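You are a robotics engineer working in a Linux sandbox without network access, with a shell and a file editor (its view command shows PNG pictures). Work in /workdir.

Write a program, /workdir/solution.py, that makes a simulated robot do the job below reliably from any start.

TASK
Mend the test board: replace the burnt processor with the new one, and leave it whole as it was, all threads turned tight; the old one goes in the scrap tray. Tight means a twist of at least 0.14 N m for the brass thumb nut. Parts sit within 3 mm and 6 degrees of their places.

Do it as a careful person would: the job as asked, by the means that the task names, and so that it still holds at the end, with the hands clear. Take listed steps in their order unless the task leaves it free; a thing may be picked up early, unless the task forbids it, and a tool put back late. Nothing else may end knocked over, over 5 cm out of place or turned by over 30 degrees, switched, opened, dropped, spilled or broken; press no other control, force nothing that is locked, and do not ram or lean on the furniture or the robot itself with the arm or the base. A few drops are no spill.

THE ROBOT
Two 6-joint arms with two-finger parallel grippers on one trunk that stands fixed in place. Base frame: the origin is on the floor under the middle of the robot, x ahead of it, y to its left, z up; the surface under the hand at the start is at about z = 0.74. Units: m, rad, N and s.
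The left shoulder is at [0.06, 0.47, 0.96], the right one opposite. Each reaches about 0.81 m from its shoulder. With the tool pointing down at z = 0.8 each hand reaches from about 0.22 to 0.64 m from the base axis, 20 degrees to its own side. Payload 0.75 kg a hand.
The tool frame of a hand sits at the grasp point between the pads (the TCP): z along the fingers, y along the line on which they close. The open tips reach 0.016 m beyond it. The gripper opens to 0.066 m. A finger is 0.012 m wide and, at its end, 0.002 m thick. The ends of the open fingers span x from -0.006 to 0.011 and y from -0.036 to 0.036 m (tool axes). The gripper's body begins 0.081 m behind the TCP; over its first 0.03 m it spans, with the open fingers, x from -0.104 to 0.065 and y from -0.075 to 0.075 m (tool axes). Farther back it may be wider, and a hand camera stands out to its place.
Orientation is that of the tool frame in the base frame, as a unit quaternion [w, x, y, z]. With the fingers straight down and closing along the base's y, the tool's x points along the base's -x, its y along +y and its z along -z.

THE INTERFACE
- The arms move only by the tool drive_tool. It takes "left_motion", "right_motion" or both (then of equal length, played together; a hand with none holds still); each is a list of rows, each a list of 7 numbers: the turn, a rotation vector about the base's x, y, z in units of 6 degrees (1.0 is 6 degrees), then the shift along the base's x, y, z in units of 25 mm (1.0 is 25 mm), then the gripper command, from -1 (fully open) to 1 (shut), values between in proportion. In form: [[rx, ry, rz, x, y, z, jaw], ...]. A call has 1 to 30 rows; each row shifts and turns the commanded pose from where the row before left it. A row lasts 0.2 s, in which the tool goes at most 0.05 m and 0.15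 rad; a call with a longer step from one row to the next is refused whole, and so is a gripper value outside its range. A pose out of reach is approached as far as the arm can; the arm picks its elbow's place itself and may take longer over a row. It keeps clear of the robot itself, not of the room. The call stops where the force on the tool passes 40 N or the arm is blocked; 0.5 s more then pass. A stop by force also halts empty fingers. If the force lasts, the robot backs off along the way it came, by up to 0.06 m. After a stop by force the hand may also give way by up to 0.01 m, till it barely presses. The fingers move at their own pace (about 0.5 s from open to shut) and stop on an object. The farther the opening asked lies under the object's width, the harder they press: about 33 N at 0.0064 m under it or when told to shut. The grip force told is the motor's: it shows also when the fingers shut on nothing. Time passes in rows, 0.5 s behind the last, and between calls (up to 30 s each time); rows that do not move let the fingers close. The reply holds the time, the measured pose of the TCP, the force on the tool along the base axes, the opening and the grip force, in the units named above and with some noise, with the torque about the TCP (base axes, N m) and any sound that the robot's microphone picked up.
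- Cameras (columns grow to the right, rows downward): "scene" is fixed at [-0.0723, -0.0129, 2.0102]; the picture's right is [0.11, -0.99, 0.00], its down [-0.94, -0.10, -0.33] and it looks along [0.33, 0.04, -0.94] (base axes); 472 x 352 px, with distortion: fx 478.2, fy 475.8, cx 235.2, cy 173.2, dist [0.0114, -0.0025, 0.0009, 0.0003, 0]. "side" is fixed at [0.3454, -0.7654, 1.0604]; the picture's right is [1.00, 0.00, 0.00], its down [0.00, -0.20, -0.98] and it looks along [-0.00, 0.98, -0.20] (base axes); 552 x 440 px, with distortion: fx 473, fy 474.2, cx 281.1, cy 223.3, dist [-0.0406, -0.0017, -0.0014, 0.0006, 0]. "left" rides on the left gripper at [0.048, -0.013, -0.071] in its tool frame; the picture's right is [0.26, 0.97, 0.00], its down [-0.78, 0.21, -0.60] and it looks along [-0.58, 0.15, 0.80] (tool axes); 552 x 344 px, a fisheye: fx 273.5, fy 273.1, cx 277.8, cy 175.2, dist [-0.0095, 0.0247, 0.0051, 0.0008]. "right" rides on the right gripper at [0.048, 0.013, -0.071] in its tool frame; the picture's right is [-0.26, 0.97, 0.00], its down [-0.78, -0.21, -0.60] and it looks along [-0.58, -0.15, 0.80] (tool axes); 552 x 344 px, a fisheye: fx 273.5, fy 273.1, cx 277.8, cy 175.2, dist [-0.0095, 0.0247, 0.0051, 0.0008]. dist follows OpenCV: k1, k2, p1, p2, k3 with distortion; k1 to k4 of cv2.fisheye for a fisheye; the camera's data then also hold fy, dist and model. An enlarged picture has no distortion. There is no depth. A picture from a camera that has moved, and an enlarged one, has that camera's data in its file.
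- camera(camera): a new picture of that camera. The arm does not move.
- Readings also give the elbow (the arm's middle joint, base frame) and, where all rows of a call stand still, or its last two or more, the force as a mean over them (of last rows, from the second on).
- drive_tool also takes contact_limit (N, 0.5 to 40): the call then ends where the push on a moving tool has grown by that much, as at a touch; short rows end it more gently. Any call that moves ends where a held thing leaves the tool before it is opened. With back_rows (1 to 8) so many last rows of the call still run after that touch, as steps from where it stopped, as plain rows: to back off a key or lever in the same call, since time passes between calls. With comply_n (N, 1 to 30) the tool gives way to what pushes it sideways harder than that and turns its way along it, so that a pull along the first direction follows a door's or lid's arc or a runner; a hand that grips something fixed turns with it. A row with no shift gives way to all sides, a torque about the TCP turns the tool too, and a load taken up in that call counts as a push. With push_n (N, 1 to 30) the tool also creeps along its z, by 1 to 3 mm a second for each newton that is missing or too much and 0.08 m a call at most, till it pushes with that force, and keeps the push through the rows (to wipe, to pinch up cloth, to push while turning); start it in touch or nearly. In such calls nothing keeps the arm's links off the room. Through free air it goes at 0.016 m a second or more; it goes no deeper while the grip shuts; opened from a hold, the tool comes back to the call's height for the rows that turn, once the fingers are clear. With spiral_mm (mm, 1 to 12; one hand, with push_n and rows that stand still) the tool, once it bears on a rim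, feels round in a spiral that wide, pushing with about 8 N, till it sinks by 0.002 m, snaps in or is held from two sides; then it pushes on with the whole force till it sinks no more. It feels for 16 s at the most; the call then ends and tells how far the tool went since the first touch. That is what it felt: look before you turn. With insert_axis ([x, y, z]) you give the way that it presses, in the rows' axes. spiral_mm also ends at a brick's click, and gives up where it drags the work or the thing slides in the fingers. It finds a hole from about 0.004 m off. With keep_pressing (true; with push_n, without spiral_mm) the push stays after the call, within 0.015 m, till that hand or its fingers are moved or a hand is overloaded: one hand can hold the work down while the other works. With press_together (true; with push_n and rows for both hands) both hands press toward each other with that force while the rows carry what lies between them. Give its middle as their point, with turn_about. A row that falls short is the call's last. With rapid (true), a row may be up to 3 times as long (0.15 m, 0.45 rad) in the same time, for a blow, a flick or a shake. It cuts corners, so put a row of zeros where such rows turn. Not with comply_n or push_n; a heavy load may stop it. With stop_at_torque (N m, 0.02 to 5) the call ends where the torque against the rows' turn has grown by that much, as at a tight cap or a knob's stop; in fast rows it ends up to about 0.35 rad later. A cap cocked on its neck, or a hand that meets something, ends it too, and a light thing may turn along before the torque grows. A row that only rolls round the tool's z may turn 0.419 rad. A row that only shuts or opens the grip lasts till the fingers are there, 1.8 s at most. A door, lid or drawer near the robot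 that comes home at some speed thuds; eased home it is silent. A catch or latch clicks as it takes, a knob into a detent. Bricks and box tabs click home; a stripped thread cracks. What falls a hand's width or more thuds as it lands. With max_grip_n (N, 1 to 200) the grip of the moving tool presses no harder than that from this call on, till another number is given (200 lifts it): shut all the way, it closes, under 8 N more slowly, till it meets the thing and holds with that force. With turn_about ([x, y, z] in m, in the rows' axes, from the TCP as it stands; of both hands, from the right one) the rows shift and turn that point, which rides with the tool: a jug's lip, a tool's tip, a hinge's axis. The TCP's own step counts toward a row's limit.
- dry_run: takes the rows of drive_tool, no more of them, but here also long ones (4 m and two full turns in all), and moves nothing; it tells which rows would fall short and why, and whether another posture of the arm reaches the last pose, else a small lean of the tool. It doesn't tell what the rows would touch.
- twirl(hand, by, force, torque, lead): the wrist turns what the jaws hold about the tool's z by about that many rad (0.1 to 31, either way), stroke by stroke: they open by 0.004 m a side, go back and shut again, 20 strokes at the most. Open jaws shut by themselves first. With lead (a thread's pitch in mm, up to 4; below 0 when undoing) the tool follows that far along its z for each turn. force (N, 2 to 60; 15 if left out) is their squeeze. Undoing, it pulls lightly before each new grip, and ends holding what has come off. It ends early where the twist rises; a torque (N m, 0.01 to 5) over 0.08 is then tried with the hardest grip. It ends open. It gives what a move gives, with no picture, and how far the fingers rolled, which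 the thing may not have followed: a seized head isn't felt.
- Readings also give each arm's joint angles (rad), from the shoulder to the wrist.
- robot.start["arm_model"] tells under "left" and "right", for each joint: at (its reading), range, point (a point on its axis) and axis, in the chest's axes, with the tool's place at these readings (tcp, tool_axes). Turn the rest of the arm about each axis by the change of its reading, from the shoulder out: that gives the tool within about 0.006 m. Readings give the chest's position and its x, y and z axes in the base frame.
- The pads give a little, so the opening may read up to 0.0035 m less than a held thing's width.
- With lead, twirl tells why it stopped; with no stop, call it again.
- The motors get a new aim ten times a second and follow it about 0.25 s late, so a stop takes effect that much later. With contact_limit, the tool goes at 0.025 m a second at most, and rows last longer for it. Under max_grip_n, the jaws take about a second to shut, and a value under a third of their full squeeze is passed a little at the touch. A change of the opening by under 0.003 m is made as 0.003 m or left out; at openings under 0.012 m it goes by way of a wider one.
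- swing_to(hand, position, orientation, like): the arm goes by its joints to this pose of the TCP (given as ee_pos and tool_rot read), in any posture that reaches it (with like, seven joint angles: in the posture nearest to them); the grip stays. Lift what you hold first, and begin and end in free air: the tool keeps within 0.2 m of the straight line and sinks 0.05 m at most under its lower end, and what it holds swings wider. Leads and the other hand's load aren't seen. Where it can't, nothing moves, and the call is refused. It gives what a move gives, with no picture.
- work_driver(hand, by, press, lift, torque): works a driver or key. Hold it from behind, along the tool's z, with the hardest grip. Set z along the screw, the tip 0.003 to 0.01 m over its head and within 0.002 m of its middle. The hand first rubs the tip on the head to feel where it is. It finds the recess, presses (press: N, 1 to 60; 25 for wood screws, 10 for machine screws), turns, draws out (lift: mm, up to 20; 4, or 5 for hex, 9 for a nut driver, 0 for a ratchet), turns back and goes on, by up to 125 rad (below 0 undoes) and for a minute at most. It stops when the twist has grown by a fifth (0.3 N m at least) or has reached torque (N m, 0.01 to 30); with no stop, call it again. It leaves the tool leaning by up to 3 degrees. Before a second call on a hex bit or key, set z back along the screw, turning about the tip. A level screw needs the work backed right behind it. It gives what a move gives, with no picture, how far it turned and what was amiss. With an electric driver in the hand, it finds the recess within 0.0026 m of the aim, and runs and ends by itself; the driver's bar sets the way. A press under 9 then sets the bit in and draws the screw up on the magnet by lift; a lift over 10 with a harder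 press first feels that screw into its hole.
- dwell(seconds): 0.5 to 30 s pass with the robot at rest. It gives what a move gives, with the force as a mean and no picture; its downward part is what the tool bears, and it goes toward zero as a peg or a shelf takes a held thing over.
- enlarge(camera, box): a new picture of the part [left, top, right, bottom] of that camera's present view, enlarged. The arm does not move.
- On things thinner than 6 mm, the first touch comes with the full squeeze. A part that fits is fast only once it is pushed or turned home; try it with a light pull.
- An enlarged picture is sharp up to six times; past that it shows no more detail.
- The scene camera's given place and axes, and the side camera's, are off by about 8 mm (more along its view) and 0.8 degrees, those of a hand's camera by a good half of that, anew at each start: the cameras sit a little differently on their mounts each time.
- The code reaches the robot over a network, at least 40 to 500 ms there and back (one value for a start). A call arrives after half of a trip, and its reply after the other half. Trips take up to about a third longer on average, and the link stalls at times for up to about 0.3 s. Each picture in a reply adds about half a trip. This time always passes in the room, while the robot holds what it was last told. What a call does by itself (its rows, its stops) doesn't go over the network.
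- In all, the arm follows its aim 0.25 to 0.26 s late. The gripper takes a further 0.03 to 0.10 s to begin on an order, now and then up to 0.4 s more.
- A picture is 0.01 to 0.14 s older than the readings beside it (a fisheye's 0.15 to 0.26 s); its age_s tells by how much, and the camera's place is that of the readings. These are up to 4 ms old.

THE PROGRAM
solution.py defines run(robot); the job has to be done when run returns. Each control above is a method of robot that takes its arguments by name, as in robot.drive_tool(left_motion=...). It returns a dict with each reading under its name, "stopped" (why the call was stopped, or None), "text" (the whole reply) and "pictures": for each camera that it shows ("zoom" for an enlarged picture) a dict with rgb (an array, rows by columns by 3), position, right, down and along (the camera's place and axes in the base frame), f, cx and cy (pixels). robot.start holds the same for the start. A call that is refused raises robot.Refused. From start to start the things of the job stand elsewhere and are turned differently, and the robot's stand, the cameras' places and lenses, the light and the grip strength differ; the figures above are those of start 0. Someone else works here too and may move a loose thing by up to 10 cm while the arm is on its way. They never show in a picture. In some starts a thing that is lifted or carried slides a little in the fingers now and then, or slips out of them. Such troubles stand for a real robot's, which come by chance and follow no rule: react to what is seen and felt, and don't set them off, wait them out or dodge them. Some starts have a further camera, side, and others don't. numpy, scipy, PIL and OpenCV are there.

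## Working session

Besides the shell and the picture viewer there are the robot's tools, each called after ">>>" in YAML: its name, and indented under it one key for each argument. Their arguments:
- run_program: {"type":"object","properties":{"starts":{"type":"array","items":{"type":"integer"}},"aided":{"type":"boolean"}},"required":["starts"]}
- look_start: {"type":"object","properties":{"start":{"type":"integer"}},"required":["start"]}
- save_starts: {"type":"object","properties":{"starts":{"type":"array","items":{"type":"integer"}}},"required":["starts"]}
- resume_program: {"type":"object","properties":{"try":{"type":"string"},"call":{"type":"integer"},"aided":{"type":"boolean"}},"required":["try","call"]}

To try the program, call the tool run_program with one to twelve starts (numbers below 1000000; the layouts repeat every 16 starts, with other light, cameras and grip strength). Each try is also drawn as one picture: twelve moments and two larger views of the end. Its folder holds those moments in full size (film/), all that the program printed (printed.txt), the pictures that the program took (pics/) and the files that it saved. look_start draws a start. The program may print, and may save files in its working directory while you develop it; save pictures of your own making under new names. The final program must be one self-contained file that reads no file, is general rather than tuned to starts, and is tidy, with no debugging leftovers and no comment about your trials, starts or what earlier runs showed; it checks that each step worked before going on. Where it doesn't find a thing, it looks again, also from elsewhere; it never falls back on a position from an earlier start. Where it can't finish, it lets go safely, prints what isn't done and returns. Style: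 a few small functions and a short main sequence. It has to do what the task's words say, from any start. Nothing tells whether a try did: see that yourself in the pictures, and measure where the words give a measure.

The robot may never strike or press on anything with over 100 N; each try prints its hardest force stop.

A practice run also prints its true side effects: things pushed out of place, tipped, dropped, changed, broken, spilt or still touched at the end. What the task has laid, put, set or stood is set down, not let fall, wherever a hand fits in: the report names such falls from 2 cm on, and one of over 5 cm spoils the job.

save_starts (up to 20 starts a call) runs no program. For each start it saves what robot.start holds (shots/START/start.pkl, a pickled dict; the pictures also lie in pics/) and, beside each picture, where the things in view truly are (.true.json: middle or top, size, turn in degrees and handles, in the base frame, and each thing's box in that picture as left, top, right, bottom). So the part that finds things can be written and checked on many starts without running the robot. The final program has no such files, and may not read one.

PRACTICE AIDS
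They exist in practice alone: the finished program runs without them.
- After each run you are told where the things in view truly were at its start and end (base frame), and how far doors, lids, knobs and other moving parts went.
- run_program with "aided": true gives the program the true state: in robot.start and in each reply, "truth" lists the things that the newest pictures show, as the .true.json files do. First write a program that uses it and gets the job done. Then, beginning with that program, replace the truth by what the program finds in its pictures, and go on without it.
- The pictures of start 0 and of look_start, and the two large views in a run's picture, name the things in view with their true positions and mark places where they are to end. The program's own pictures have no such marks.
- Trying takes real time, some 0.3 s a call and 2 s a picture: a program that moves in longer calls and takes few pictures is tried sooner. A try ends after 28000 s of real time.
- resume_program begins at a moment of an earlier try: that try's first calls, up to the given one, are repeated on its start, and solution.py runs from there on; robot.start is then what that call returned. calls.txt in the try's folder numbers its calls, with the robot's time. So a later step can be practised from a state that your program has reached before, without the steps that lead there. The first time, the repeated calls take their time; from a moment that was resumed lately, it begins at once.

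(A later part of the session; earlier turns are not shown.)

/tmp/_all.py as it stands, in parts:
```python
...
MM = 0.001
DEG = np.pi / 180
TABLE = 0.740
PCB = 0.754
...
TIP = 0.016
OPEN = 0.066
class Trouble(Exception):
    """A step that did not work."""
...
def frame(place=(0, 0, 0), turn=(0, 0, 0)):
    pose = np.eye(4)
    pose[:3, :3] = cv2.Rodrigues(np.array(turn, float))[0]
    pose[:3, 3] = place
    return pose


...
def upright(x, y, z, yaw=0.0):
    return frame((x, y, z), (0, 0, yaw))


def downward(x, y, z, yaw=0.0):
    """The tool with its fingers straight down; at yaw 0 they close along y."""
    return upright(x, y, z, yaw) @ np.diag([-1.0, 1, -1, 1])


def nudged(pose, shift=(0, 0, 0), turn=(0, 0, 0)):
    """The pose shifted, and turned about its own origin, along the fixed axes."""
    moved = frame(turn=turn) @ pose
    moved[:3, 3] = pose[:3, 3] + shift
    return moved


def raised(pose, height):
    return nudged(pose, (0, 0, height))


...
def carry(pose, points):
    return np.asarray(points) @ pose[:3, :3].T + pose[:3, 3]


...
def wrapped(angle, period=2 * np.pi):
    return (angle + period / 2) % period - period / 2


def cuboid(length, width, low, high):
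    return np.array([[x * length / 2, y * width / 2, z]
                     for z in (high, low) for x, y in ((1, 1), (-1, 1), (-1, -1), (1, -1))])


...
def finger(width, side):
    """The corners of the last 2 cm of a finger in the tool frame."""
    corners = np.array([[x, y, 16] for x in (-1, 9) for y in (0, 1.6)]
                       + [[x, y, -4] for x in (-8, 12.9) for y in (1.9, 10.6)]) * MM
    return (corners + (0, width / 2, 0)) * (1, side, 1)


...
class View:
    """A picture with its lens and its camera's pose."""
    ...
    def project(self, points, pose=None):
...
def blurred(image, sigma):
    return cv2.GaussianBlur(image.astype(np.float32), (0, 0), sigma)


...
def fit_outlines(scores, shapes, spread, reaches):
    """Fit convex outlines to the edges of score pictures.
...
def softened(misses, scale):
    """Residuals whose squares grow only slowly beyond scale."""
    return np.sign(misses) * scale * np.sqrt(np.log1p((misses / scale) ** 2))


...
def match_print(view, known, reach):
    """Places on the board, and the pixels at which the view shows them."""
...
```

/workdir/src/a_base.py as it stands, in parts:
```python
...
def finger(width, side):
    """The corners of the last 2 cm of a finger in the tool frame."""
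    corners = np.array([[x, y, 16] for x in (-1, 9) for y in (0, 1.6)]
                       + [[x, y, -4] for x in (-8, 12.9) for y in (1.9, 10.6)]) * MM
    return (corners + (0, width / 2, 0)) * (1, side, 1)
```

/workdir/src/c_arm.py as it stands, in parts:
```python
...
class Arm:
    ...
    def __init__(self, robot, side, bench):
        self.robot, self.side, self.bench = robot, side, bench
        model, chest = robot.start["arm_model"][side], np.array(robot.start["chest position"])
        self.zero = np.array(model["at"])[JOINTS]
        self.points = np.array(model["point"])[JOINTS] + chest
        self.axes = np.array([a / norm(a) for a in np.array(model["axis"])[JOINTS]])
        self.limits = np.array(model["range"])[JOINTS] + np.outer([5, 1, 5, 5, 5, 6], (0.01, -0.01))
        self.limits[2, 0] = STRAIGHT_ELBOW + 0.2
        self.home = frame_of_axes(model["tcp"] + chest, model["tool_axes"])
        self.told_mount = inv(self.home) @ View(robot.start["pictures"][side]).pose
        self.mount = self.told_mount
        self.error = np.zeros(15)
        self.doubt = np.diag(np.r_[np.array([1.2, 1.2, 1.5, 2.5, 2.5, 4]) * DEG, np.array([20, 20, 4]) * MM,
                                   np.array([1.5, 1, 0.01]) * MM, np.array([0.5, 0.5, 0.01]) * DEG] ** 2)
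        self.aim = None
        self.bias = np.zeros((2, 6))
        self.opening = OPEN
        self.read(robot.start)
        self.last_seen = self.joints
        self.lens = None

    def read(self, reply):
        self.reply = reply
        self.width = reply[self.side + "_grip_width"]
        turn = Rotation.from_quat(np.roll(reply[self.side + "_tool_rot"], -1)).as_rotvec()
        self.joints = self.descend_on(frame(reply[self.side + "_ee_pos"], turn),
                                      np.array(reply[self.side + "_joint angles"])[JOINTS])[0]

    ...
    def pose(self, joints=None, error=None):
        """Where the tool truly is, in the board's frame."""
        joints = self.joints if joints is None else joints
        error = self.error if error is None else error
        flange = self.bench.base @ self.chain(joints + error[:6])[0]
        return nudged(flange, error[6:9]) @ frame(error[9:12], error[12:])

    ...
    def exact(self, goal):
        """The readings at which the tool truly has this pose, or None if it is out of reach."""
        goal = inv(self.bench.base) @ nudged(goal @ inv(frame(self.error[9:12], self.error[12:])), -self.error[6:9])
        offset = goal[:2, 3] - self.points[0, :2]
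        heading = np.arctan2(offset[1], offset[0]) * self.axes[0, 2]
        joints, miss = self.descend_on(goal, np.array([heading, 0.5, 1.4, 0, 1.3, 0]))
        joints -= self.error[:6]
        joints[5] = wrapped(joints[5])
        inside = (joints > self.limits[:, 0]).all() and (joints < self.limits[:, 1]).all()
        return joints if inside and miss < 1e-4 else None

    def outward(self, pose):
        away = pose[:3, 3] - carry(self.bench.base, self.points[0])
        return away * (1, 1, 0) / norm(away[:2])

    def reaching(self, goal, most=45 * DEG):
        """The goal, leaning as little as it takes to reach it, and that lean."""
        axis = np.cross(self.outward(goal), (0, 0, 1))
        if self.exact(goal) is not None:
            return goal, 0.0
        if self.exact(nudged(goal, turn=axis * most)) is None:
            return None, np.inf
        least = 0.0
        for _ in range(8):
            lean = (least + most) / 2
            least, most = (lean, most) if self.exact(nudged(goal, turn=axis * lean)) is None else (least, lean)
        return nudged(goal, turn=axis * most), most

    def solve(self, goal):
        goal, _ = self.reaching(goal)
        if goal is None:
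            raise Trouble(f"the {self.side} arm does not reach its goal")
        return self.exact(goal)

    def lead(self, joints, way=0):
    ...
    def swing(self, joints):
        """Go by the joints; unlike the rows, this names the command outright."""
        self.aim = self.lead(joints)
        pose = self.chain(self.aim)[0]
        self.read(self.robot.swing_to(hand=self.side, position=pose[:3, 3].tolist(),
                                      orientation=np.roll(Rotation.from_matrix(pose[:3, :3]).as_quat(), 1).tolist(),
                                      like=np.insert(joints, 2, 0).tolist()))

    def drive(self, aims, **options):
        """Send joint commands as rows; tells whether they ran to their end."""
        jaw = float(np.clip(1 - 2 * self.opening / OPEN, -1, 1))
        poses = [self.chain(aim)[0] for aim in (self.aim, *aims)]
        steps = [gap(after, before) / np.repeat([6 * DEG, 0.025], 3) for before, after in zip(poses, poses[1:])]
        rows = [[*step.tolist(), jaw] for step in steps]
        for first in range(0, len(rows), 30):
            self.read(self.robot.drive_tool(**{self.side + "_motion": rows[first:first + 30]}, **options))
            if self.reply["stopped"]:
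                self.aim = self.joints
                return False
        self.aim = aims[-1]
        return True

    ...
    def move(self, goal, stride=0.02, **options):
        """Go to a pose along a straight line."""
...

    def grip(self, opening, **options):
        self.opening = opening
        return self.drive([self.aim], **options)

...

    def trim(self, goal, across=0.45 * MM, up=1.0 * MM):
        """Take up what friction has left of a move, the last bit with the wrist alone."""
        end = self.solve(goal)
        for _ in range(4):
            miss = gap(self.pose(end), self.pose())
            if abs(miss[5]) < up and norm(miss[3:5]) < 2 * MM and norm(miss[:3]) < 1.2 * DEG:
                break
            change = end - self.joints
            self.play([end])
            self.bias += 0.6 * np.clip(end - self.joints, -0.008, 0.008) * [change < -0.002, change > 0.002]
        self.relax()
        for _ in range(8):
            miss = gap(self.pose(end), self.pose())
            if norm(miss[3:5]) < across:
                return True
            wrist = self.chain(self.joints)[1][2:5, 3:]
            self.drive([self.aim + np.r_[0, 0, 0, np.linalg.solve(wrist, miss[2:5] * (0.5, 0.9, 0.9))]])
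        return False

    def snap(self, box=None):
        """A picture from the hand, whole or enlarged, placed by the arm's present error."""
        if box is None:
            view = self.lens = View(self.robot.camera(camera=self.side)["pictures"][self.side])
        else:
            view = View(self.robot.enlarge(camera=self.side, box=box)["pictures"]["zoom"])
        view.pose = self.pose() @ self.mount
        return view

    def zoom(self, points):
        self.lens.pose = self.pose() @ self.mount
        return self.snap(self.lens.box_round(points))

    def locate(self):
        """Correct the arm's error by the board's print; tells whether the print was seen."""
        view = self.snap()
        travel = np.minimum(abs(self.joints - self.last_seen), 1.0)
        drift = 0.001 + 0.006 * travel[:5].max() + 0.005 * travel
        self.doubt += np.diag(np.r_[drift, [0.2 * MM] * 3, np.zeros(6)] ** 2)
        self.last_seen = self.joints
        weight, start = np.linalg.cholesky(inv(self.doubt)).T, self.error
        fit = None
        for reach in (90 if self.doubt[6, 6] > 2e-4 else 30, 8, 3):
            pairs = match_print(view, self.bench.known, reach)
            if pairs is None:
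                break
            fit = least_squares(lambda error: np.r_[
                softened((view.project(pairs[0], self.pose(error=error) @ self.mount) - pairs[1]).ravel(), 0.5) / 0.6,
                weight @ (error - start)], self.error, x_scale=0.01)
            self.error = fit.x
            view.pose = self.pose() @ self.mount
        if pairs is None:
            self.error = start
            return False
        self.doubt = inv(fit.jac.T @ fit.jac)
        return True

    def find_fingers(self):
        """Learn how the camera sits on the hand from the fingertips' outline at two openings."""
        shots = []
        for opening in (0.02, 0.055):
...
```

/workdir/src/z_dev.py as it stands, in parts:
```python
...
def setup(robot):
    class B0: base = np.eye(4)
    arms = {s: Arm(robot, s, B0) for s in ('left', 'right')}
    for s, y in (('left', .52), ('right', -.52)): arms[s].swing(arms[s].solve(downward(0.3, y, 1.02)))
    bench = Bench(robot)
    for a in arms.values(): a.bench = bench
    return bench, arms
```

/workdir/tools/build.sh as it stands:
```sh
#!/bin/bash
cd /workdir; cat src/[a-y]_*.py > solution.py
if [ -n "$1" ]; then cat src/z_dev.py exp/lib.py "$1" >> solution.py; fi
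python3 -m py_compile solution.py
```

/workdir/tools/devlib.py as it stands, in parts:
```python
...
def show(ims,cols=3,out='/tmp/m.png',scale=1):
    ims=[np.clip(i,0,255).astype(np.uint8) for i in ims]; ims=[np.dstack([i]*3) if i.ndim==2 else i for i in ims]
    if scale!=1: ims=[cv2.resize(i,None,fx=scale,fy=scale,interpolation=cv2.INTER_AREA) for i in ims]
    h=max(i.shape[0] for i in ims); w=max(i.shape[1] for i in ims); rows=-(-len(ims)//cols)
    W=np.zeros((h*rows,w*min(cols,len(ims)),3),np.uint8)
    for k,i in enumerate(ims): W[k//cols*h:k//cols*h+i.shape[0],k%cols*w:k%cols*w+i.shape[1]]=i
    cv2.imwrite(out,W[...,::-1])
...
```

View /tmp/m.png

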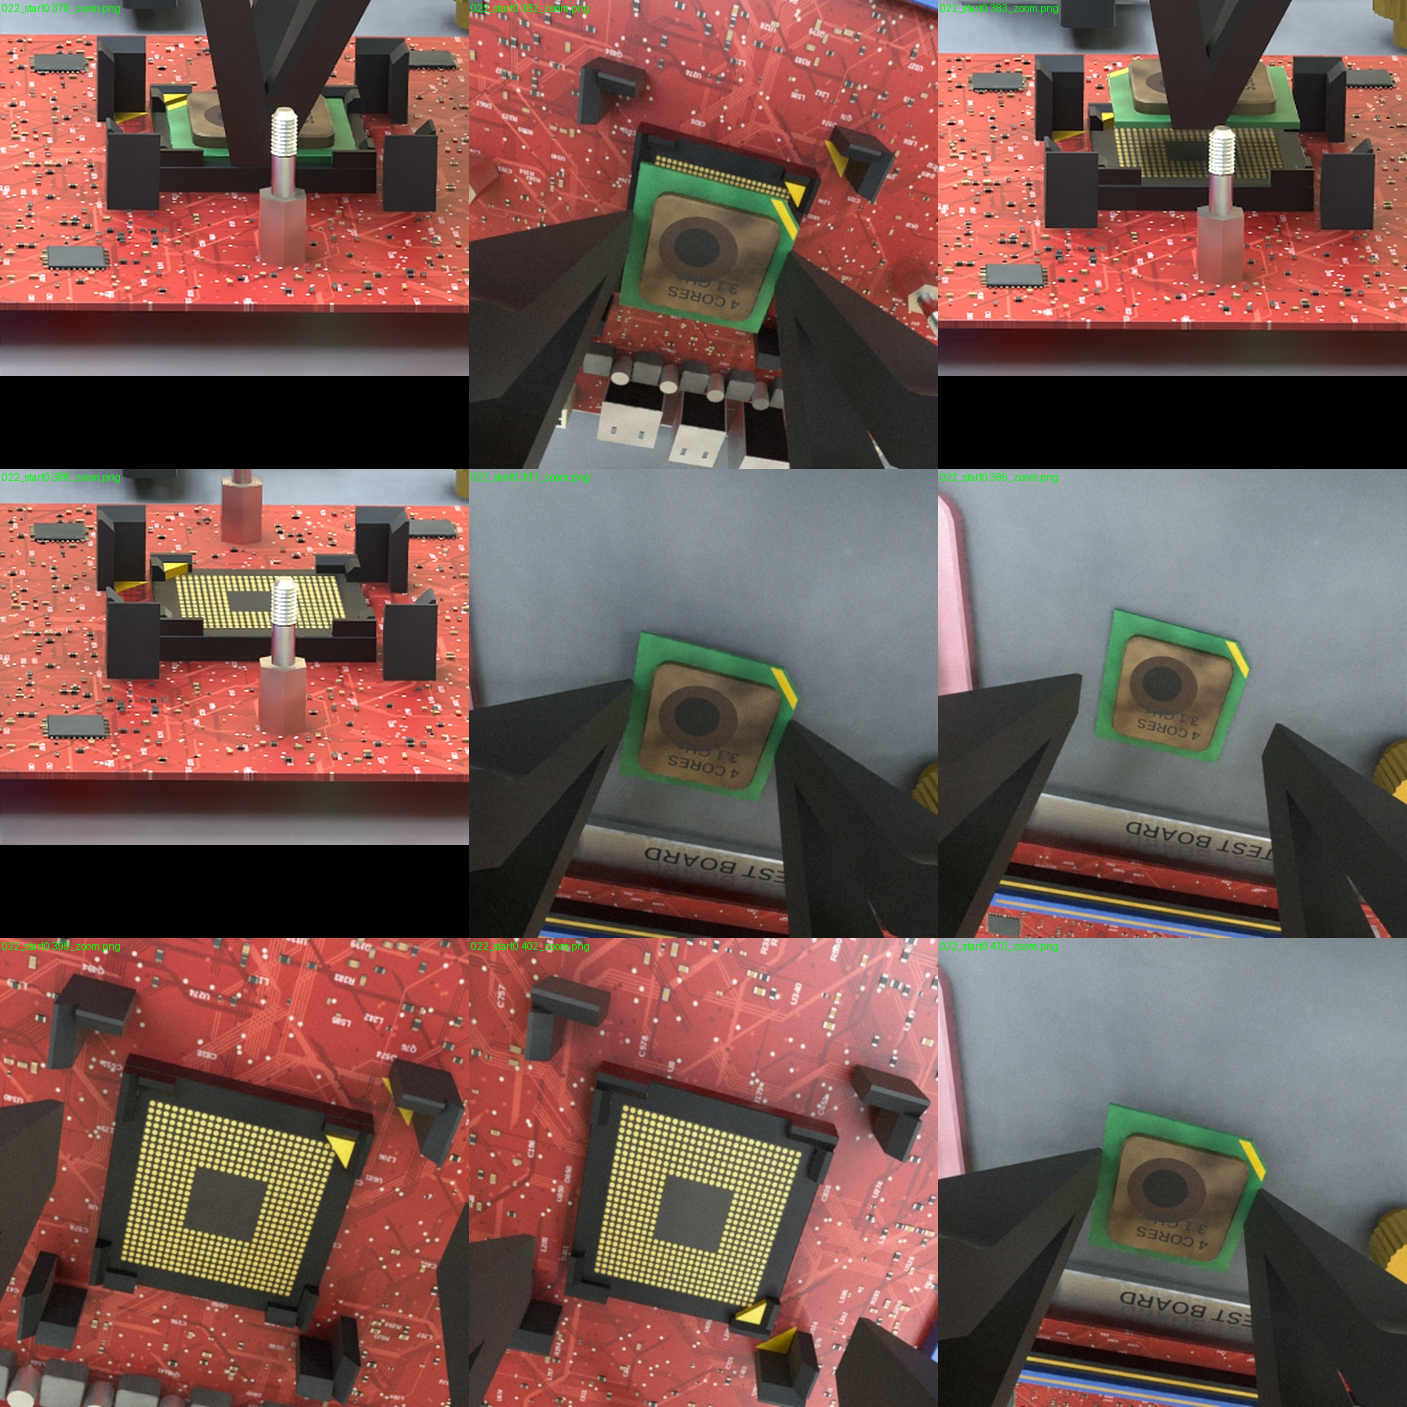

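```bash
cd /workdir && python3 - <<'E'
s=open('src/c_arm.py').read()
s=s.replace("""        self.told_mount = inv(self.home) @ View(robot.start["pictures"][side]).pose
        self.mount = self.told_mount
""","""        self.lens = View(robot.start["pictures"][side])
        self.mount = inv(self.home) @ self.lens.pose
""").replace("""        self.last_seen = self.joints
        self.lens = None
""","""        self.last_seen = self.joints
        self.ready = False
""")
s=s.replace("""    def reaching(self, goal, most=45 * DEG):
        \"\"\"The goal, leaning as little as it takes to reach it, and that lean.\"\"\"
        axis = np.cross(self.outward(goal), (0, 0, 1))
        if self.exact(goal) is not None:
            return goal, 0.0
        if self.exact(nudged(goal, turn=axis * most)) is None:
            return None, np.inf
        least = 0.0
        for _ in range(8):
            lean = (least + most) / 2
            least, most = (lean, most) if self.exact(nudged(goal, turn=axis * lean)) is None else (least, lean)
        return nudged(goal, turn=axis * most), most

    def solve(self, goal):
        goal, _ = self.reaching(goal)
        if goal is None:
            raise Trouble(f"the {self.side} arm does not reach its goal")
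        return self.exact(goal)
""","""    def leaning(self, goal, lean, depth=TIP):
        \"\"\"The goal, leaning outward about the point that lies so deep beyond the TCP.\"\"\"
        pivot = frame((0, 0, depth))
        return nudged(goal @ pivot, turn=np.cross(self.outward(goal), (0, 0, lean))) @ inv(pivot)

    def lean_for(self, goal, depth=TIP):
        \"\"\"The least lean with which the goal is within reach.\"\"\"
        least, most = 0.0, 45 * DEG
        if self.exact(goal) is not None:
            return 0.0
        if self.exact(self.leaning(goal, most, depth)) is None:
            return np.inf
        for _ in range(8):
            lean = (least + most) / 2
            least, most = (lean, most) if self.exact(self.leaning(goal, lean, depth)) is None else (least, lean)
        return most

    def reaching(self, goal, depth=TIP):
        lean = self.lean_for(goal, depth)
        if lean == np.inf:
            raise Trouble(f"the {self.side} arm does not reach its goal")
        return self.leaning(goal, lean, depth)

    def solve(self, goal):
        return self.exact(self.reaching(goal))
""")
s=s.replace("""        joints[5] = wrapped(joints[5])
        inside = (joints > self.limits[:, 0]).all() and (joints < self.limits[:, 1]).all()
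""","""        joints[5] = np.clip(wrapped(joints[5]), *self.limits[5])
        inside = (joints >= self.limits[:, 0]).all() and (joints <= self.limits[:, 1]).all()
""")
s=s.replace("""    def grip(self, opening""","""    def travel(self, goal, stride=0.04):
        \"\"\"A long move; its rows let the command drift, so it is named anew at the end.\"\"\"
        arrived = self.move(goal, stride)
        self.swing(self.joints)
        return arrived

    def grip(self, opening""")
s=s.replace("across=0.45 * MM","across=0.6 * MM")
s=s[:s.index("    def snap(self")]+'''    def snap(self, box=None):
        """A picture from the hand, whole or enlarged, placed by the arm's present error."""
        if box is None:
            view = View(self.robot.camera(camera=self.side)["pictures"][self.side])
        else:
            view = View(self.robot.enlarge(camera=self.side, box=box)["pictures"]["zoom"])
        view.pose = self.pose() @ self.mount
        return view

    def box_round(self, points):
        self.lens.pose = self.pose() @ self.mount
        return self.lens.box_round(points)

    def locate(self):
        """Correct the arm's error by the board's print; tells whether the print was seen."""
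        box = self.box_round(carry(upright(0, 0, PCB), cuboid(0.19, 0.19, 0, 0)))
        view = self.snap(box if max(box[2] - box[0], box[3] - box[1]) < 260 else None)
        travel = np.minimum(abs(self.joints - self.last_seen), 1.0)
        drift = 0.001 + 0.006 * travel[:5].max() + 0.005 * travel
        self.doubt += np.diag(np.r_[drift, [0.2 * MM] * 3, np.zeros(6)] ** 2)
        self.last_seen = self.joints
        weight, start = np.linalg.cholesky(inv(self.doubt)).T, self.error
        pixel = view.focus[0] / self.lens.focus[0]
        for reach in (90 if self.doubt[6, 6] > 2e-4 else 30, 8, 3):
            pairs = match_print(view, self.bench.known, reach)
            if pairs is None:
                self.error = start
                return False
            fit = least_squares(lambda error: np.r_[
                softened((view.project(pairs[0], self.pose(error=error) @ self.mount) - pairs[1]).ravel() / pixel, 0.5) / 0.6,
                weight @ (error - start)], self.error, x_scale=0.01)
            self.error = fit.x
            view.pose = self.pose() @ self.mount
        self.doubt = inv(fit.jac.T @ fit.jac)
        return True

    def find_fingers(self):
        """Learn how the camera sits on the hand from the fingertips' outline at two openings."""
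        shots = []
        for opening in (0.02, 0.055):
            self.grip(opening)
            view = self.snap([150, 40, 400, 240])
            shots += [(view, finger(self.width, side)) for side in (-1, 1)]
        scores = [-blurred(view.rgb.max(-1), 1.0) for view, _ in shots]

        def shapes(x):
            return [view.project(corners, frame(x[:3], x[3:]) @ self.mount) for view, corners in shots]

        x, match = fit_outlines(scores, shapes, np.r_[[5 * MM] * 3, [0.15 * DEG] * 3], (45, 30, 20, 12, 6, 3, 2))
        if match > 0.45:
            self.mount = frame(x[:3], x[3:]) @ self.mount
        return match > 0.45

    def stand_by(self):
        self.travel(downward(*carry(self.bench.base, (0.3, 0.52 if self.side == "left" else -0.52, 1.02))))

    def calibrate(self):
        """Tie the camera to the fingers, and the joints' readings to the board."""
        shoulder = carry(self.bench.base, self.points[0])[:2]
        facing = np.arctan2(-shoulder[1], -shoulder[0])

        def look_from(distance, height, turn):
            x, y = shoulder * max(distance / norm(shoulder), 1 - 0.56 / norm(shoulder))
            self.travel(downward(x, y, height, facing + turn))
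            return True

        if not any(look_from(distance, 0.88, 0) and self.find_fingers() for distance in (0.22, 0.17, 0.27)):
            raise Trouble(f"the {self.side} camera does not see its fingers")
        self.opening = OPEN
        if not any([look_from(0.035, 0.91, turn) and self.locate() for turn in (0, -1.5, 1.5)]):
            raise Trouble(f"the {self.side} camera does not see the board")
        self.ready = True


'''
open('src/c_arm.py','w').write(s)
E
cat > exp/e13.py <<'E'
def experiment(robot):
    bench, arms = setup(robot); D = []
    def keep(tag, v, a=None): D.append(dict(tag=tag, view={**v.__dict__, 'rgb': v.rgb.astype(np.uint8)}, side=a and a.side, tool=a and a.pose(), width=a and a.width, truth=robot.truth))
    keep('survey', bench.zoom(carry(upright(-0.04, 0, TABLE), cuboid(0.42, 0.72, 0, 0))))
    def board(name):
        T = robot.start['truth']; b = [t for t in T if 'block' in t['name']][0]['centre']; t = [t for t in T if t['name'] == name][0]
        return t['centre'][0] - b[0], t['centre'][1] - b[1], t['yaw']
    for a in arms.values():
        try: a.calibrate(); print(a.side, a.error[:6] / DEG, a.error[6:12] / MM)
        except Trouble as t: print(t); a.stand_by(); continue
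        x, y, yaw = board('new processor')
        if a.lean_for(downward(x, y, .77)) == 0:
            for z in (0.85, 0.78):
                a.travel(downward(x, y, z, (yaw + 90) * DEG)); print(a.locate(), end=' '); keep('chip', a.snap(a.box_round(carry(upright(x, y, .754), cuboid(.07, .07, 0, 0)))), a)
            a.move(raised(a.pose(), .08))
        if a.lean_for(downward(0, 0, .8)) < .03:
            for z in (0.86, 0.82):
                a.travel(downward(0, 0, z, -np.pi / 2)); print(a.locate(), end=' '); keep('block', a.snap(a.box_round(carry(upright(0, 0, .78), cuboid(.08, .15, -.02, .02)))), a)
            y = 0.06 if a.side == 'left' else -0.06
            for z in (0.85, 0.82):
                a.travel(downward(0, y, z, 0)); print(a.locate(), end=' '); keep('nut', a.snap(a.box_round(carry(upright(0, y, .79), cuboid(.05, .05, -.01, .01)))), a)
            a.move(raised(a.pose(), .04))
        x, y, yaw = board('scrap tray')
        if a.lean_for(downward(x, y, .77)) < .4:
            g = downward(x, y, 0.81); o = a.outward(g); a.travel(downward(x, y, 0.85, np.arctan2(o[1], o[0]))); a.move(raised(a.pose(), -.04)); print(a.locate(), end=' '); keep('tray', a.snap(), a); a.move(raised(a.pose(), .04))
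        a.stand_by()
    pickle.dump(dict(D=D, truth=robot.start['truth']), open('data.pkl', 'wb'))
E
tools/build.sh exp/e13.py
```

```text
(no output)
```

>>> run_program:
  starts: [16,17,18,22,26,28]
  aided: true

```text
start 16: the program ran to its end; ended at 134 s after 91 calls; force stops 0; side effects: none; picture: runs/025_start16/film.png
truly, at the start (base frame, m): new processor middle [0.267, 0.008, 0.755], turned -86.0 degrees; finned aluminium block middle [0.412, 0.112, 0.78], turned -90.0 degrees; black clamp bar middle [0.412, 0.112, 0.773], turned -90.0 degrees; brass thumb nut middle [0.412, 0.172, 0.788], turned -90.0 degrees; brass thumb nut middle [0.412, 0.052, 0.788], turned -90.0 degrees; rig scrap top [0.437, -0.088, 0.744], turned -90.0 degrees; pink chip rest middle [0.267, 0.008, 0.746], turned -86.0 degrees; pink chip rest middle [0.262, 0.317, 0.746], turned -90.0 degrees; scrap tray middle [0.437, -0.088, 0.751], turned -90.0 degrees; black blower middle [0.267, -0.265, 0.745], turned -98.0 degrees; disk caddy middle [0.387, -0.263, 0.745], turned -87.0 degrees; test board leaflet middle [0.689, 0.059, 0.873], turned -72.0 degrees; swab tube middle [0.315, 0.507, 0.781], turned -90.0 degrees
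truly, at the end (base frame, m): new processor middle [0.267, 0.008, 0.755], turned -86.0 degrees; finned aluminium block middle [0.412, 0.112, 0.78], turned -90.0 degrees; black clamp bar middle [0.412, 0.112, 0.773], turned -90.0 degrees; brass thumb nut middle [0.412, 0.172, 0.788], turned -90.0 degrees; brass thumb nut middle [0.412, 0.052, 0.788], turned -90.0 degrees; rig scrap top [0.437, -0.088, 0.744], turned -90.0 degrees; swab tube middle [0.315, 0.507, 0.781], turned -90.0 degrees; yellow dusting brush middle [0.315, 0.62, 0.785], turned -90.0 degrees; green swab lid middle [0.315, 0.563, 0.748], turned -90.0 degrees; blue main board middle [0.327, -0.41, 0.748], turned -88.0 degrees; blue spray bottle middle [0.315, 0.735, 0.793], turned -90.0 degrees; pink chip rest middle [0.262, 0.317, 0.746], turned -90.0 degrees; pink cooler rest middle [0.497, -0.36, 0.748], turned -90.0 degrees; black blower middle [0.267, -0.265, 0.745], turned -98.0 degrees; white cleaning caddy middle [0.5, 0.64, 0.754], turned -90.0 degrees; disk caddy middle [0.387, -0.263, 0.745], turned -87.0 degrees
left [-0.07  0.04 -0.22 -0.39 -2.27  3.45] [-11.59  -2.48  -0.9   -0.67   0.07   0.  ]
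True True True True True True True right [-0.66 -0.34  0.31  3.87  2.37 -1.46] [13.21 -7.95  0.91 -0.45  0.13 -0.  ]
True True True

start 17: the program crashed; ended at 34 s after 25 calls; force stops 0; side effects: none; picture: runs/025_start17/film.png
truly, at the start (base frame, m): new processor middle [0.31, 0.062, 0.755], turned -91.0 degrees; finned aluminium block middle [0.412, 0.212, 0.78], turned -90.0 degrees; black clamp bar middle [0.412, 0.212, 0.773], turned -90.0 degrees; brass thumb nut middle [0.412, 0.272, 0.788], turned -90.0 degrees; brass thumb nut middle [0.412, 0.152, 0.788], turned -90.0 degrees; rig scrap top [0.424, 0.036, 0.744], turned 24.0 degrees; pink chip rest middle [0.31, 0.062, 0.746], turned -91.0 degrees; scrap tray middle [0.424, 0.036, 0.751], turned 24.0 degrees; disk caddy middle [0.387, -0.163, 0.745], turned -87.0 degrees; black blower middle [0.267, -0.165, 0.745], turned -98.0 degrees; copper heat pipe middle [0.497, -0.258, 0.753], turned -90.0 degrees; pink chip rest middle [0.262, 0.417, 0.746], turned -90.0 degrees; test board leaflet middle [0.655, 0.116, 0.873], turned -88.0 degrees; pink cooler rest middle [0.497, -0.26, 0.748], turned -90.0 degrees; blue main board middle [0.327, -0.31, 0.748], turned -88.0 degrees; swab tube middle [0.315, 0.607, 0.781], turned -90.0 degrees
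truly, at the end (base frame, m): new processor middle [0.31, 0.062, 0.755], turned -91.0 degrees; finned aluminium block middle [0.412, 0.212, 0.78], turned -90.0 degrees; black clamp bar middle [0.412, 0.212, 0.773], turned -90.0 degrees; brass thumb nut middle [0.412, 0.272, 0.788], turned -90.0 degrees; brass thumb nut middle [0.412, 0.152, 0.788], turned -90.0 degrees; rig scrap top [0.424, 0.036, 0.744], turned 24.0 degrees; pink chip rest middle [0.31, 0.062, 0.746], turned -91.0 degrees; scrap tray middle [0.424, 0.036, 0.751], turned 24.0 degrees; pink chip rest middle [0.262, 0.417, 0.746], turned -90.0 degrees; test board leaflet middle [0.655, 0.116, 0.873], turned -88.0 degrees; blue main board middle [0.327, -0.31, 0.748], turned -88.0 degrees; swab tube middle [0.315, 0.607, 0.781], turned -90.0 degrees; pink cooler rest middle [0.497, -0.26, 0.748], turned -90.0 degrees; right lid hinge middle [0.597, -0.365, 0.766], turned -85.0 degrees; disk caddy middle [0.387, -0.163, 0.745], turned -87.0 degrees; copper heat pipe middle [0.497, -0.258, 0.753], turned -90.0 degrees
left [-0.01 -0.01 -0.09  1.14  0.77 -0.57] [ 3.63 11.56  0.21 -0.42  0.19 -0.  ]
Traceback (most recent call last):
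  File "solution.py", line 633, in run
    try: experiment(robot)
         ~~~~~~~~~~^^^^^^^
  File "solution.py", line 678, in experiment
    a.travel(downward(x, y, z, (yaw + 90) * DEG)); print(a.locate(), end=' '); keep('chip', a.snap(a.box_round(carry(upright(x, y, .754), cuboid(.07, .07, 0, 0)))), a)
    ~~~~~~~~^^^^^^^^^^^^^^^^^^^^^^^^^^^^^^^^^^^^^
  File "solution.py", line 472, in travel
    arrived = self.move(goal, stride)
  File "solution.py", line 468, in move
    return self.play(path + [end], **options)
           ~~~~~~~~~^^^^^^^^^^^^^^^^^^^^^^^^^
  File "solution.py", line 456, in play
    return self.drive(aims, **options)
           ~~~~~~~~~~^^^^^^^^^^^^^^^^^
  File "solution.py", line 442, in drive
    self.read(self.robot.drive_tool(**{self.side + "_motion": rows[first:first + 30]}, **options))
              ~~~~~~~~~~~~~~~~~~~~~^^^^^^^^^^^^^^^^^^^^^^^^^^^^^^^^^^^^^^^^^^^^^^^^^^^^^^^^^^^^^^
  File "solution.py", line 592, in call
    r = getattr(s._r, name)(**kw); s.n += 1
Refused: row 1 steps farther than a row can; nothing moved

start 18: the program crashed; ended at 39 s after 26 calls; force stops 0; side effects: none; picture: runs/025_start18/film.png
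truly, at the start (base frame, m): new processor middle [0.342, 0.041, 0.755], turned -93.0 degrees; finned aluminium block middle [0.462, 0.212, 0.78], turned -90.0 degrees; black clamp bar middle [0.462, 0.212, 0.773], turned -90.0 degrees; brass thumb nut middle [0.462, 0.272, 0.788], turned -90.0 degrees; brass thumb nut middle [0.462, 0.152, 0.788], turned -90.0 degrees; rig scrap top [0.487, 0.012, 0.744], turned -90.0 degrees; pink chip rest middle [0.342, 0.041, 0.746], turned -93.0 degrees; scrap tray middle [0.487, 0.012, 0.751], turned -90.0 degrees; black blower middle [0.317, -0.165, 0.745], turned -98.0 degrees; disk caddy middle [0.437, -0.163, 0.745], turned -87.0 degrees; pink chip rest middle [0.312, 0.417, 0.746], turned -90.0 degrees; copper heat pipe middle [0.547, -0.258, 0.753], turned -90.0 degrees; blue main board middle [0.377, -0.31, 0.748], turned -88.0 degrees; pink cooler rest middle [0.547, -0.26, 0.748], turned -90.0 degrees; swab tube middle [0.365, 0.607, 0.781], turned -90.0 degrees; test board leaflet middle [0.69, 0.195, 0.873], turned -91.0 degrees
truly, at the end (base frame, m): new processor middle [0.342, 0.041, 0.755], turned -93.0 degrees; finned aluminium block middle [0.462, 0.212, 0.78], turned -90.0 degrees; black clamp bar middle [0.462, 0.212, 0.773], turned -90.0 degrees; brass thumb nut middle [0.462, 0.272, 0.788], turned -90.0 degrees; brass thumb nut middle [0.462, 0.152, 0.788], turned -90.0 degrees; rig scrap top [0.487, 0.012, 0.744], turned -90.0 degrees; test board leaflet middle [0.69, 0.195, 0.873], turned -91.0 degrees; pink chip rest middle [0.342, 0.041, 0.746], turned -93.0 degrees; pink chip rest middle [0.312, 0.417, 0.746], turned -90.0 degrees; scrap tray middle [0.487, 0.012, 0.751], turned -90.0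 degrees; blue main board middle [0.377, -0.31, 0.748], turned -88.0 degrees; swab tube middle [0.365, 0.607, 0.781], turned -90.0 degrees; disk caddy middle [0.437, -0.163, 0.745], turned -87.0 degrees; black blower middle [0.317, -0.165, 0.745], turned -98.0 degrees; pink cooler rest middle [0.547, -0.26, 0.748], turned -90.0 degrees
left [ 0.25 -0.04 -0.06 -0.04 -1.65  0.41] [-27.65   4.64  -0.26  -0.46  -0.03   0.  ]
Traceback (most recent call last):
  File "solution.py", line 633, in run
    try: experiment(robot)
         ~~~~~~~~~~^^^^^^^
  File "solution.py", line 678, in experiment
    a.travel(downward(x, y, z, (yaw + 90) * DEG)); print(a.locate(), end=' '); keep('chip', a.snap(a.box_round(carry(upright(x, y, .754), cuboid(.07, .07, 0, 0)))), a)
    ~~~~~~~~^^^^^^^^^^^^^^^^^^^^^^^^^^^^^^^^^^^^^
  File "solution.py", line 472, in travel
    arrived = self.move(goal, stride)
  File "solution.py", line 468, in move
    return self.play(path + [end], **options)
           ~~~~~~~~~^^^^^^^^^^^^^^^^^^^^^^^^^
  File "solution.py", line 456, in play
    return self.drive(aims, **options)
           ~~~~~~~~~~^^^^^^^^^^^^^^^^^
  File "solution.py", line 442, in drive
    self.read(self.robot.drive_tool(**{self.side + "_motion": rows[first:first + 30]}, **options))
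              ~~~~~~~~~~~~~~~~~~~~~^^^^^^^^^^^^^^^^^^^^^^^^^^^^^^^^^^^^^^^^^^^^^^^^^^^^^^^^^^^^^^
  File "solution.py", line 592, in call
    r = getattr(s._r, name)(**kw); s.n += 1
Refused: row 1 steps farther than a row can; nothing moved

start 22: the program crashed; ended at 98 s after 56 calls; force stops 0; side effects: none; picture: runs/025_start22/film.png
truly, at the start (base frame, m): new processor middle [0.311, -0.234, 0.755], turned -104.0 degrees; finned aluminium block middle [0.462, -0.038, 0.78], turned -90.0 degrees; black clamp bar middle [0.462, -0.038, 0.773], turned -90.0 degrees; brass thumb nut middle [0.462, 0.022, 0.788], turned -90.0 degrees; brass thumb nut middle [0.462, -0.098, 0.788], turned -90.0 degrees; rig scrap top [0.457, -0.213, 0.744], turned -103.0 degrees; pink chip rest middle [0.312, 0.167, 0.746], turned -90.0 degrees; swab tube middle [0.365, 0.357, 0.781], turned -90.0 degrees; pink chip rest middle [0.311, -0.234, 0.746], turned -104.0 degrees; scrap tray middle [0.457, -0.213, 0.751], turned -103.0 degrees; black blower middle [0.317, -0.415, 0.745], turned -98.0 degrees; disk caddy middle [0.437, -0.413, 0.745], turned -87.0 degrees; green swab lid middle [0.365, 0.413, 0.748], turned -90.0 degrees; yellow dusting brush middle [0.365, 0.47, 0.785], turned -90.0 degrees
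truly, at the end (base frame, m): new processor middle [0.311, -0.234, 0.755], turned -104.0 degrees; finned aluminium block middle [0.462, -0.038, 0.78], turned -90.0 degrees; black clamp bar middle [0.462, -0.038, 0.773], turned -90.0 degrees; brass thumb nut middle [0.462, 0.022, 0.788], turned -90.0 degrees; brass thumb nut middle [0.462, -0.098, 0.788], turned -90.0 degrees; rig scrap top [0.457, -0.213, 0.744], turned -103.0 degrees; scrap tray middle [0.457, -0.213, 0.751], turned -103.0 degrees; blue spray bottle middle [0.365, 0.585, 0.793], turned -90.0 degrees; yellow dusting brush middle [0.365, 0.47, 0.785], turned -90.0 degrees; pink chip rest middle [0.311, -0.234, 0.746], turned -104.0 degrees; orange spray cap middle [0.365, 0.525, 0.752], turned -90.0 degrees; pink chip rest middle [0.312, 0.167, 0.746], turned -90.0 degrees; test board leaflet middle [0.742, -0.146, 0.873], turned -92.0 degrees; green swab lid middle [0.365, 0.413, 0.748], turned -90.0 degrees; swab tube middle [0.365, 0.357, 0.781], turned -90.0 degrees; white cleaning caddy middle [0.55, 0.49, 0.754], turned -90.0 degrees
left [ 0.36  0.2   0.37 -2.85  2.   -0.67] [ -9.71 -14.87   0.29  -0.73   0.47  -0.  ]
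right [-0.11 -0.15  0.04  1.38 -1.14  5.57] [-14.58 -12.61  -0.32  -0.07   0.47   0.  ]
True False True Traceback (most recent call last):
  File "<frozen runpy>", line 203, in _run_module_as_main
  File "<frozen runpy>", line 88, in _run_code
  File "solution.py", line 633, in run
    try: experiment(robot)
         ~~~~~~~~~~^^^^^^^
  File "solution.py", line 682, in experiment
    a.travel(downward(0, 0, z, -np.pi / 2)); print(a.locate(), end=' '); keep('block', a.snap(a.box_round(carry(upright(0, 0, .78), cuboid(.08, .15, -.02, .02)))), a)
    ~~~~~~~~^^^^^^^^^^^^^^^^^^^^^^^^^^^^^^^
  File "solution.py", line 472, in travel
    arrived = self.move(goal, stride)
  File "solution.py", line 468, in move
    return self.play(path + [end], **options)
           ~~~~~~~~~^^^^^^^^^^^^^^^^^^^^^^^^^
  File "solution.py", line 456, in play
    return self.drive(aims, **options)
           ~~~~~~~~~~^^^^^^^^^^^^^^^^^
  File "solution.py", line 442, in drive
    self.read(self.robot.drive_tool(**{self.side + "_motion": rows[first:first + 30]}, **options))
              ~~~~~~~~~~~~~~~~~~~~~^^^^^^^^^^^^^^^^^^^^^^^^^^^^^^^^^^^^^^^^^^^^^^^^^^^^^^^^^^^^^^
  File "solution.py", line 592, in call
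    r = getattr(s._r, name)(**kw); s.n += 1
           ~~~~~~~~~~~~^^
Refused: row 1 steps farther than a row can; nothing moved

start 26: the program ran to its end; ended at 126 s after 85 calls; force stops 0; side effects: none; picture: runs/025_start26/film.png
truly, at the start (base frame, m): new processor middle [0.315, -0.034, 0.755], turned -96.0 degrees; finned aluminium block middle [0.462, 0.062, 0.78], turned -90.0 degrees; black clamp bar middle [0.462, 0.062, 0.773], turned -90.0 degrees; brass thumb nut middle [0.462, 0.122, 0.788], turned -90.0 degrees; brass thumb nut middle [0.462, 0.002, 0.788], turned -90.0 degrees; rig scrap top [0.487, -0.138, 0.744], turned -90.0 degrees; pink chip rest middle [0.315, -0.034, 0.746], turned -96.0 degrees; scrap tray middle [0.487, -0.138, 0.751], turned -90.0 degrees; pink chip rest middle [0.312, 0.267, 0.746], turned -90.0 degrees; black blower middle [0.317, -0.315, 0.745], turned -98.0 degrees; disk caddy middle [0.437, -0.313, 0.745], turned -87.0 degrees; copper heat pipe middle [0.547, -0.408, 0.753], turned -90.0 degrees; swab tube middle [0.365, 0.457, 0.781], turned -90.0 degrees; test board leaflet middle [0.72, 0.113, 0.873], turned -90.0 degrees
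truly, at the end (base frame, m): new processor middle [0.315, -0.034, 0.755], turned -96.0 degrees; finned aluminium block middle [0.462, 0.062, 0.78], turned -90.0 degrees; black clamp bar middle [0.462, 0.062, 0.773], turned -90.0 degrees; brass thumb nut middle [0.462, 0.122, 0.788], turned -90.0 degrees; brass thumb nut middle [0.462, 0.002, 0.788], turned -90.0 degrees; rig scrap top [0.487, -0.138, 0.744], turned -90.0 degrees; yellow dusting brush middle [0.365, 0.57, 0.785], turned -90.0 degrees; swab tube middle [0.365, 0.457, 0.781], turned -90.0 degrees; green swab lid middle [0.365, 0.513, 0.748], turned -90.0 degrees; orange spray cap middle [0.365, 0.625, 0.752], turned -90.0 degrees; blue main board middle [0.377, -0.46, 0.748], turned -88.0 degrees; black blower middle [0.317, -0.315, 0.745], turned -98.0 degrees; pink chip rest middle [0.312, 0.267, 0.746], turned -90.0 degrees; disk caddy middle [0.437, -0.313, 0.745], turned -87.0 degrees; pink cooler rest middle [0.547, -0.41, 0.748], turned -90.0 degrees; copper heat pipe middle [0.547, -0.408, 0.753], turned -90.0 degrees
left [ 0.26  0.17 -0.05 -4.84 -0.68  3.73] [  4.06 -11.07  -0.06  -0.58   0.35   0.  ]
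True True True True True True right [ 0.09  0.07  0.08 -3.02  0.33  0.54] [10.39  9.32  0.32 -0.63 -0.   -0.  ]
True True True

start 28: the program ran to its end; ended at 111 s after 83 calls; force stops 0; side effects: none; picture: runs/025_start28/film.png
truly, at the start (base frame, m): new processor middle [0.323, -0.138, 0.755], turned -119.0 degrees; finned aluminium block middle [0.412, 0.112, 0.78], turned -90.0 degrees; black clamp bar middle [0.412, 0.112, 0.773], turned -90.0 degrees; brass thumb nut middle [0.412, 0.172, 0.788], turned -90.0 degrees; brass thumb nut middle [0.412, 0.052, 0.788], turned -90.0 degrees; rig scrap top [0.437, -0.088, 0.744], turned -90.0 degrees; pink chip rest middle [0.323, -0.138, 0.746], turned -119.0 degrees; scrap tray middle [0.437, -0.088, 0.751], turned -90.0 degrees; disk caddy middle [0.387, -0.263, 0.745], turned -87.0 degrees; black blower middle [0.267, -0.265, 0.745], turned -98.0 degrees; copper heat pipe middle [0.497, -0.358, 0.753], turned -90.0 degrees; blue main board middle [0.327, -0.41, 0.748], turned -88.0 degrees; pink chip rest middle [0.262, 0.317, 0.746], turned -90.0 degrees; pink cooler rest middle [0.497, -0.36, 0.748], turned -90.0 degrees; test board leaflet middle [0.735, -0.022, 0.873], turned -88.0 degrees; left lid hinge middle [0.597, -0.395, 0.766], turned -95.0 degrees
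truly, at the end (base frame, m): new processor middle [0.323, -0.138, 0.755], turned -119.0 degrees; finned aluminium block middle [0.412, 0.112, 0.78], turned -90.0 degrees; black clamp bar middle [0.412, 0.112, 0.773], turned -90.0 degrees; brass thumb nut middle [0.412, 0.172, 0.788], turned -90.0 degrees; brass thumb nut middle [0.412, 0.052, 0.788], turned -90.0 degrees; rig scrap top [0.437, -0.088, 0.744], turned -90.0 degrees; swab tube middle [0.315, 0.507, 0.781], turned -90.0 degrees; yellow dusting brush middle [0.315, 0.62, 0.785], turned -90.0 degrees; green swab lid middle [0.315, 0.563, 0.748], turned -90.0 degrees; blue main board middle [0.327, -0.41, 0.748], turned -88.0 degrees; pink chip rest middle [0.262, 0.317, 0.746], turned -90.0 degrees; black blower middle [0.267, -0.265, 0.745], turned -98.0 degrees; pink cooler rest middle [0.497, -0.36, 0.748], turned -90.0 degrees; disk caddy middle [0.387, -0.263, 0.745], turned -87.0 degrees; copper heat pipe middle [0.497, -0.358, 0.753], turned -90.0 degrees; white cleaning caddy middle [0.5, 0.64, 0.754], turned -90.0 degrees
left [ 0.68  0.19 -0.33 -0.16 -0.51  0.28] [ -0.57 -20.82  -0.35  -0.91   0.14   0.  ]
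True True True True False right [ 0.1   0.02  0.12 -2.54 -0.33  1.97] [ -7.47 -19.33  -0.37  -0.26   0.1    0.  ]
True False True
```

```bash
cd /workdir && python3 - <<'E'
s=open('src/c_arm.py').read()
s=s.replace("""        rows = [[*step.tolist(), jaw] for step in steps]
""","""        rows = []
        for step, before, after in zip(steps, (self.aim, *aims), aims):
            count = int(max(norm(step[:3]) / (1.4 if (after - before)[:5].any() else 3.8), norm(step[3:]) / 1.9)) + 1
            rows += [[*(step / count).tolist(), jaw]] * count
""").replace("def travel(self, goal, stride=0.04)","def travel(self, goal, stride=0.03)")
open('src/c_arm.py','w').write(s)
s=open('src/a_base.py').read()
s=s.replace("for x in (-1, 9)","for x in (-1.5, 8.5)").replace("for x in (-8, 12.9)","for x in (-8.5, 12.4)")
open('src/a_base.py','w').write(s)
E
tools/build.sh exp/e13.py
cat >> tools/devlib.py <<'E'
def mkview(d):
    v=View.__new__(View); v.__dict__.update(d); v.rgb=v.rgb.astype(np.float32); return v
def data(pat,tag):
    out=[]
    for f in sorted(glob.glob(f'/workdir/runs/{pat}/data.pkl')):
        d=pickle.load(open(f,'rb'))
        for e in d['D']:
            if e['tag']==tag: e['view']=mkview(e['view']); e['run']=f.split('/')[-2]; e['start_truth']=d['truth']; out.append(e)
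    return out
E
cat > /tmp/v.py <<'E'
exec(open('/workdir/tools/devlib.py').read())
ims=[]
for r in ('025_start16','025_start26','025_start28'):
    for tag,k in (('survey',0),('chip',0),('chip',1),('block',0),('nut',1)):
        v=data(r,tag)[k]['view']; s=330/max(v.rgb.shape[:2]); ims.append(cv2.resize(v.rgb,None,fx=s,fy=s,interpolation=cv2.INTER_AREA))
show(ims,5)
E
python3 /tmp/v.py
```

```text
(no output)
```

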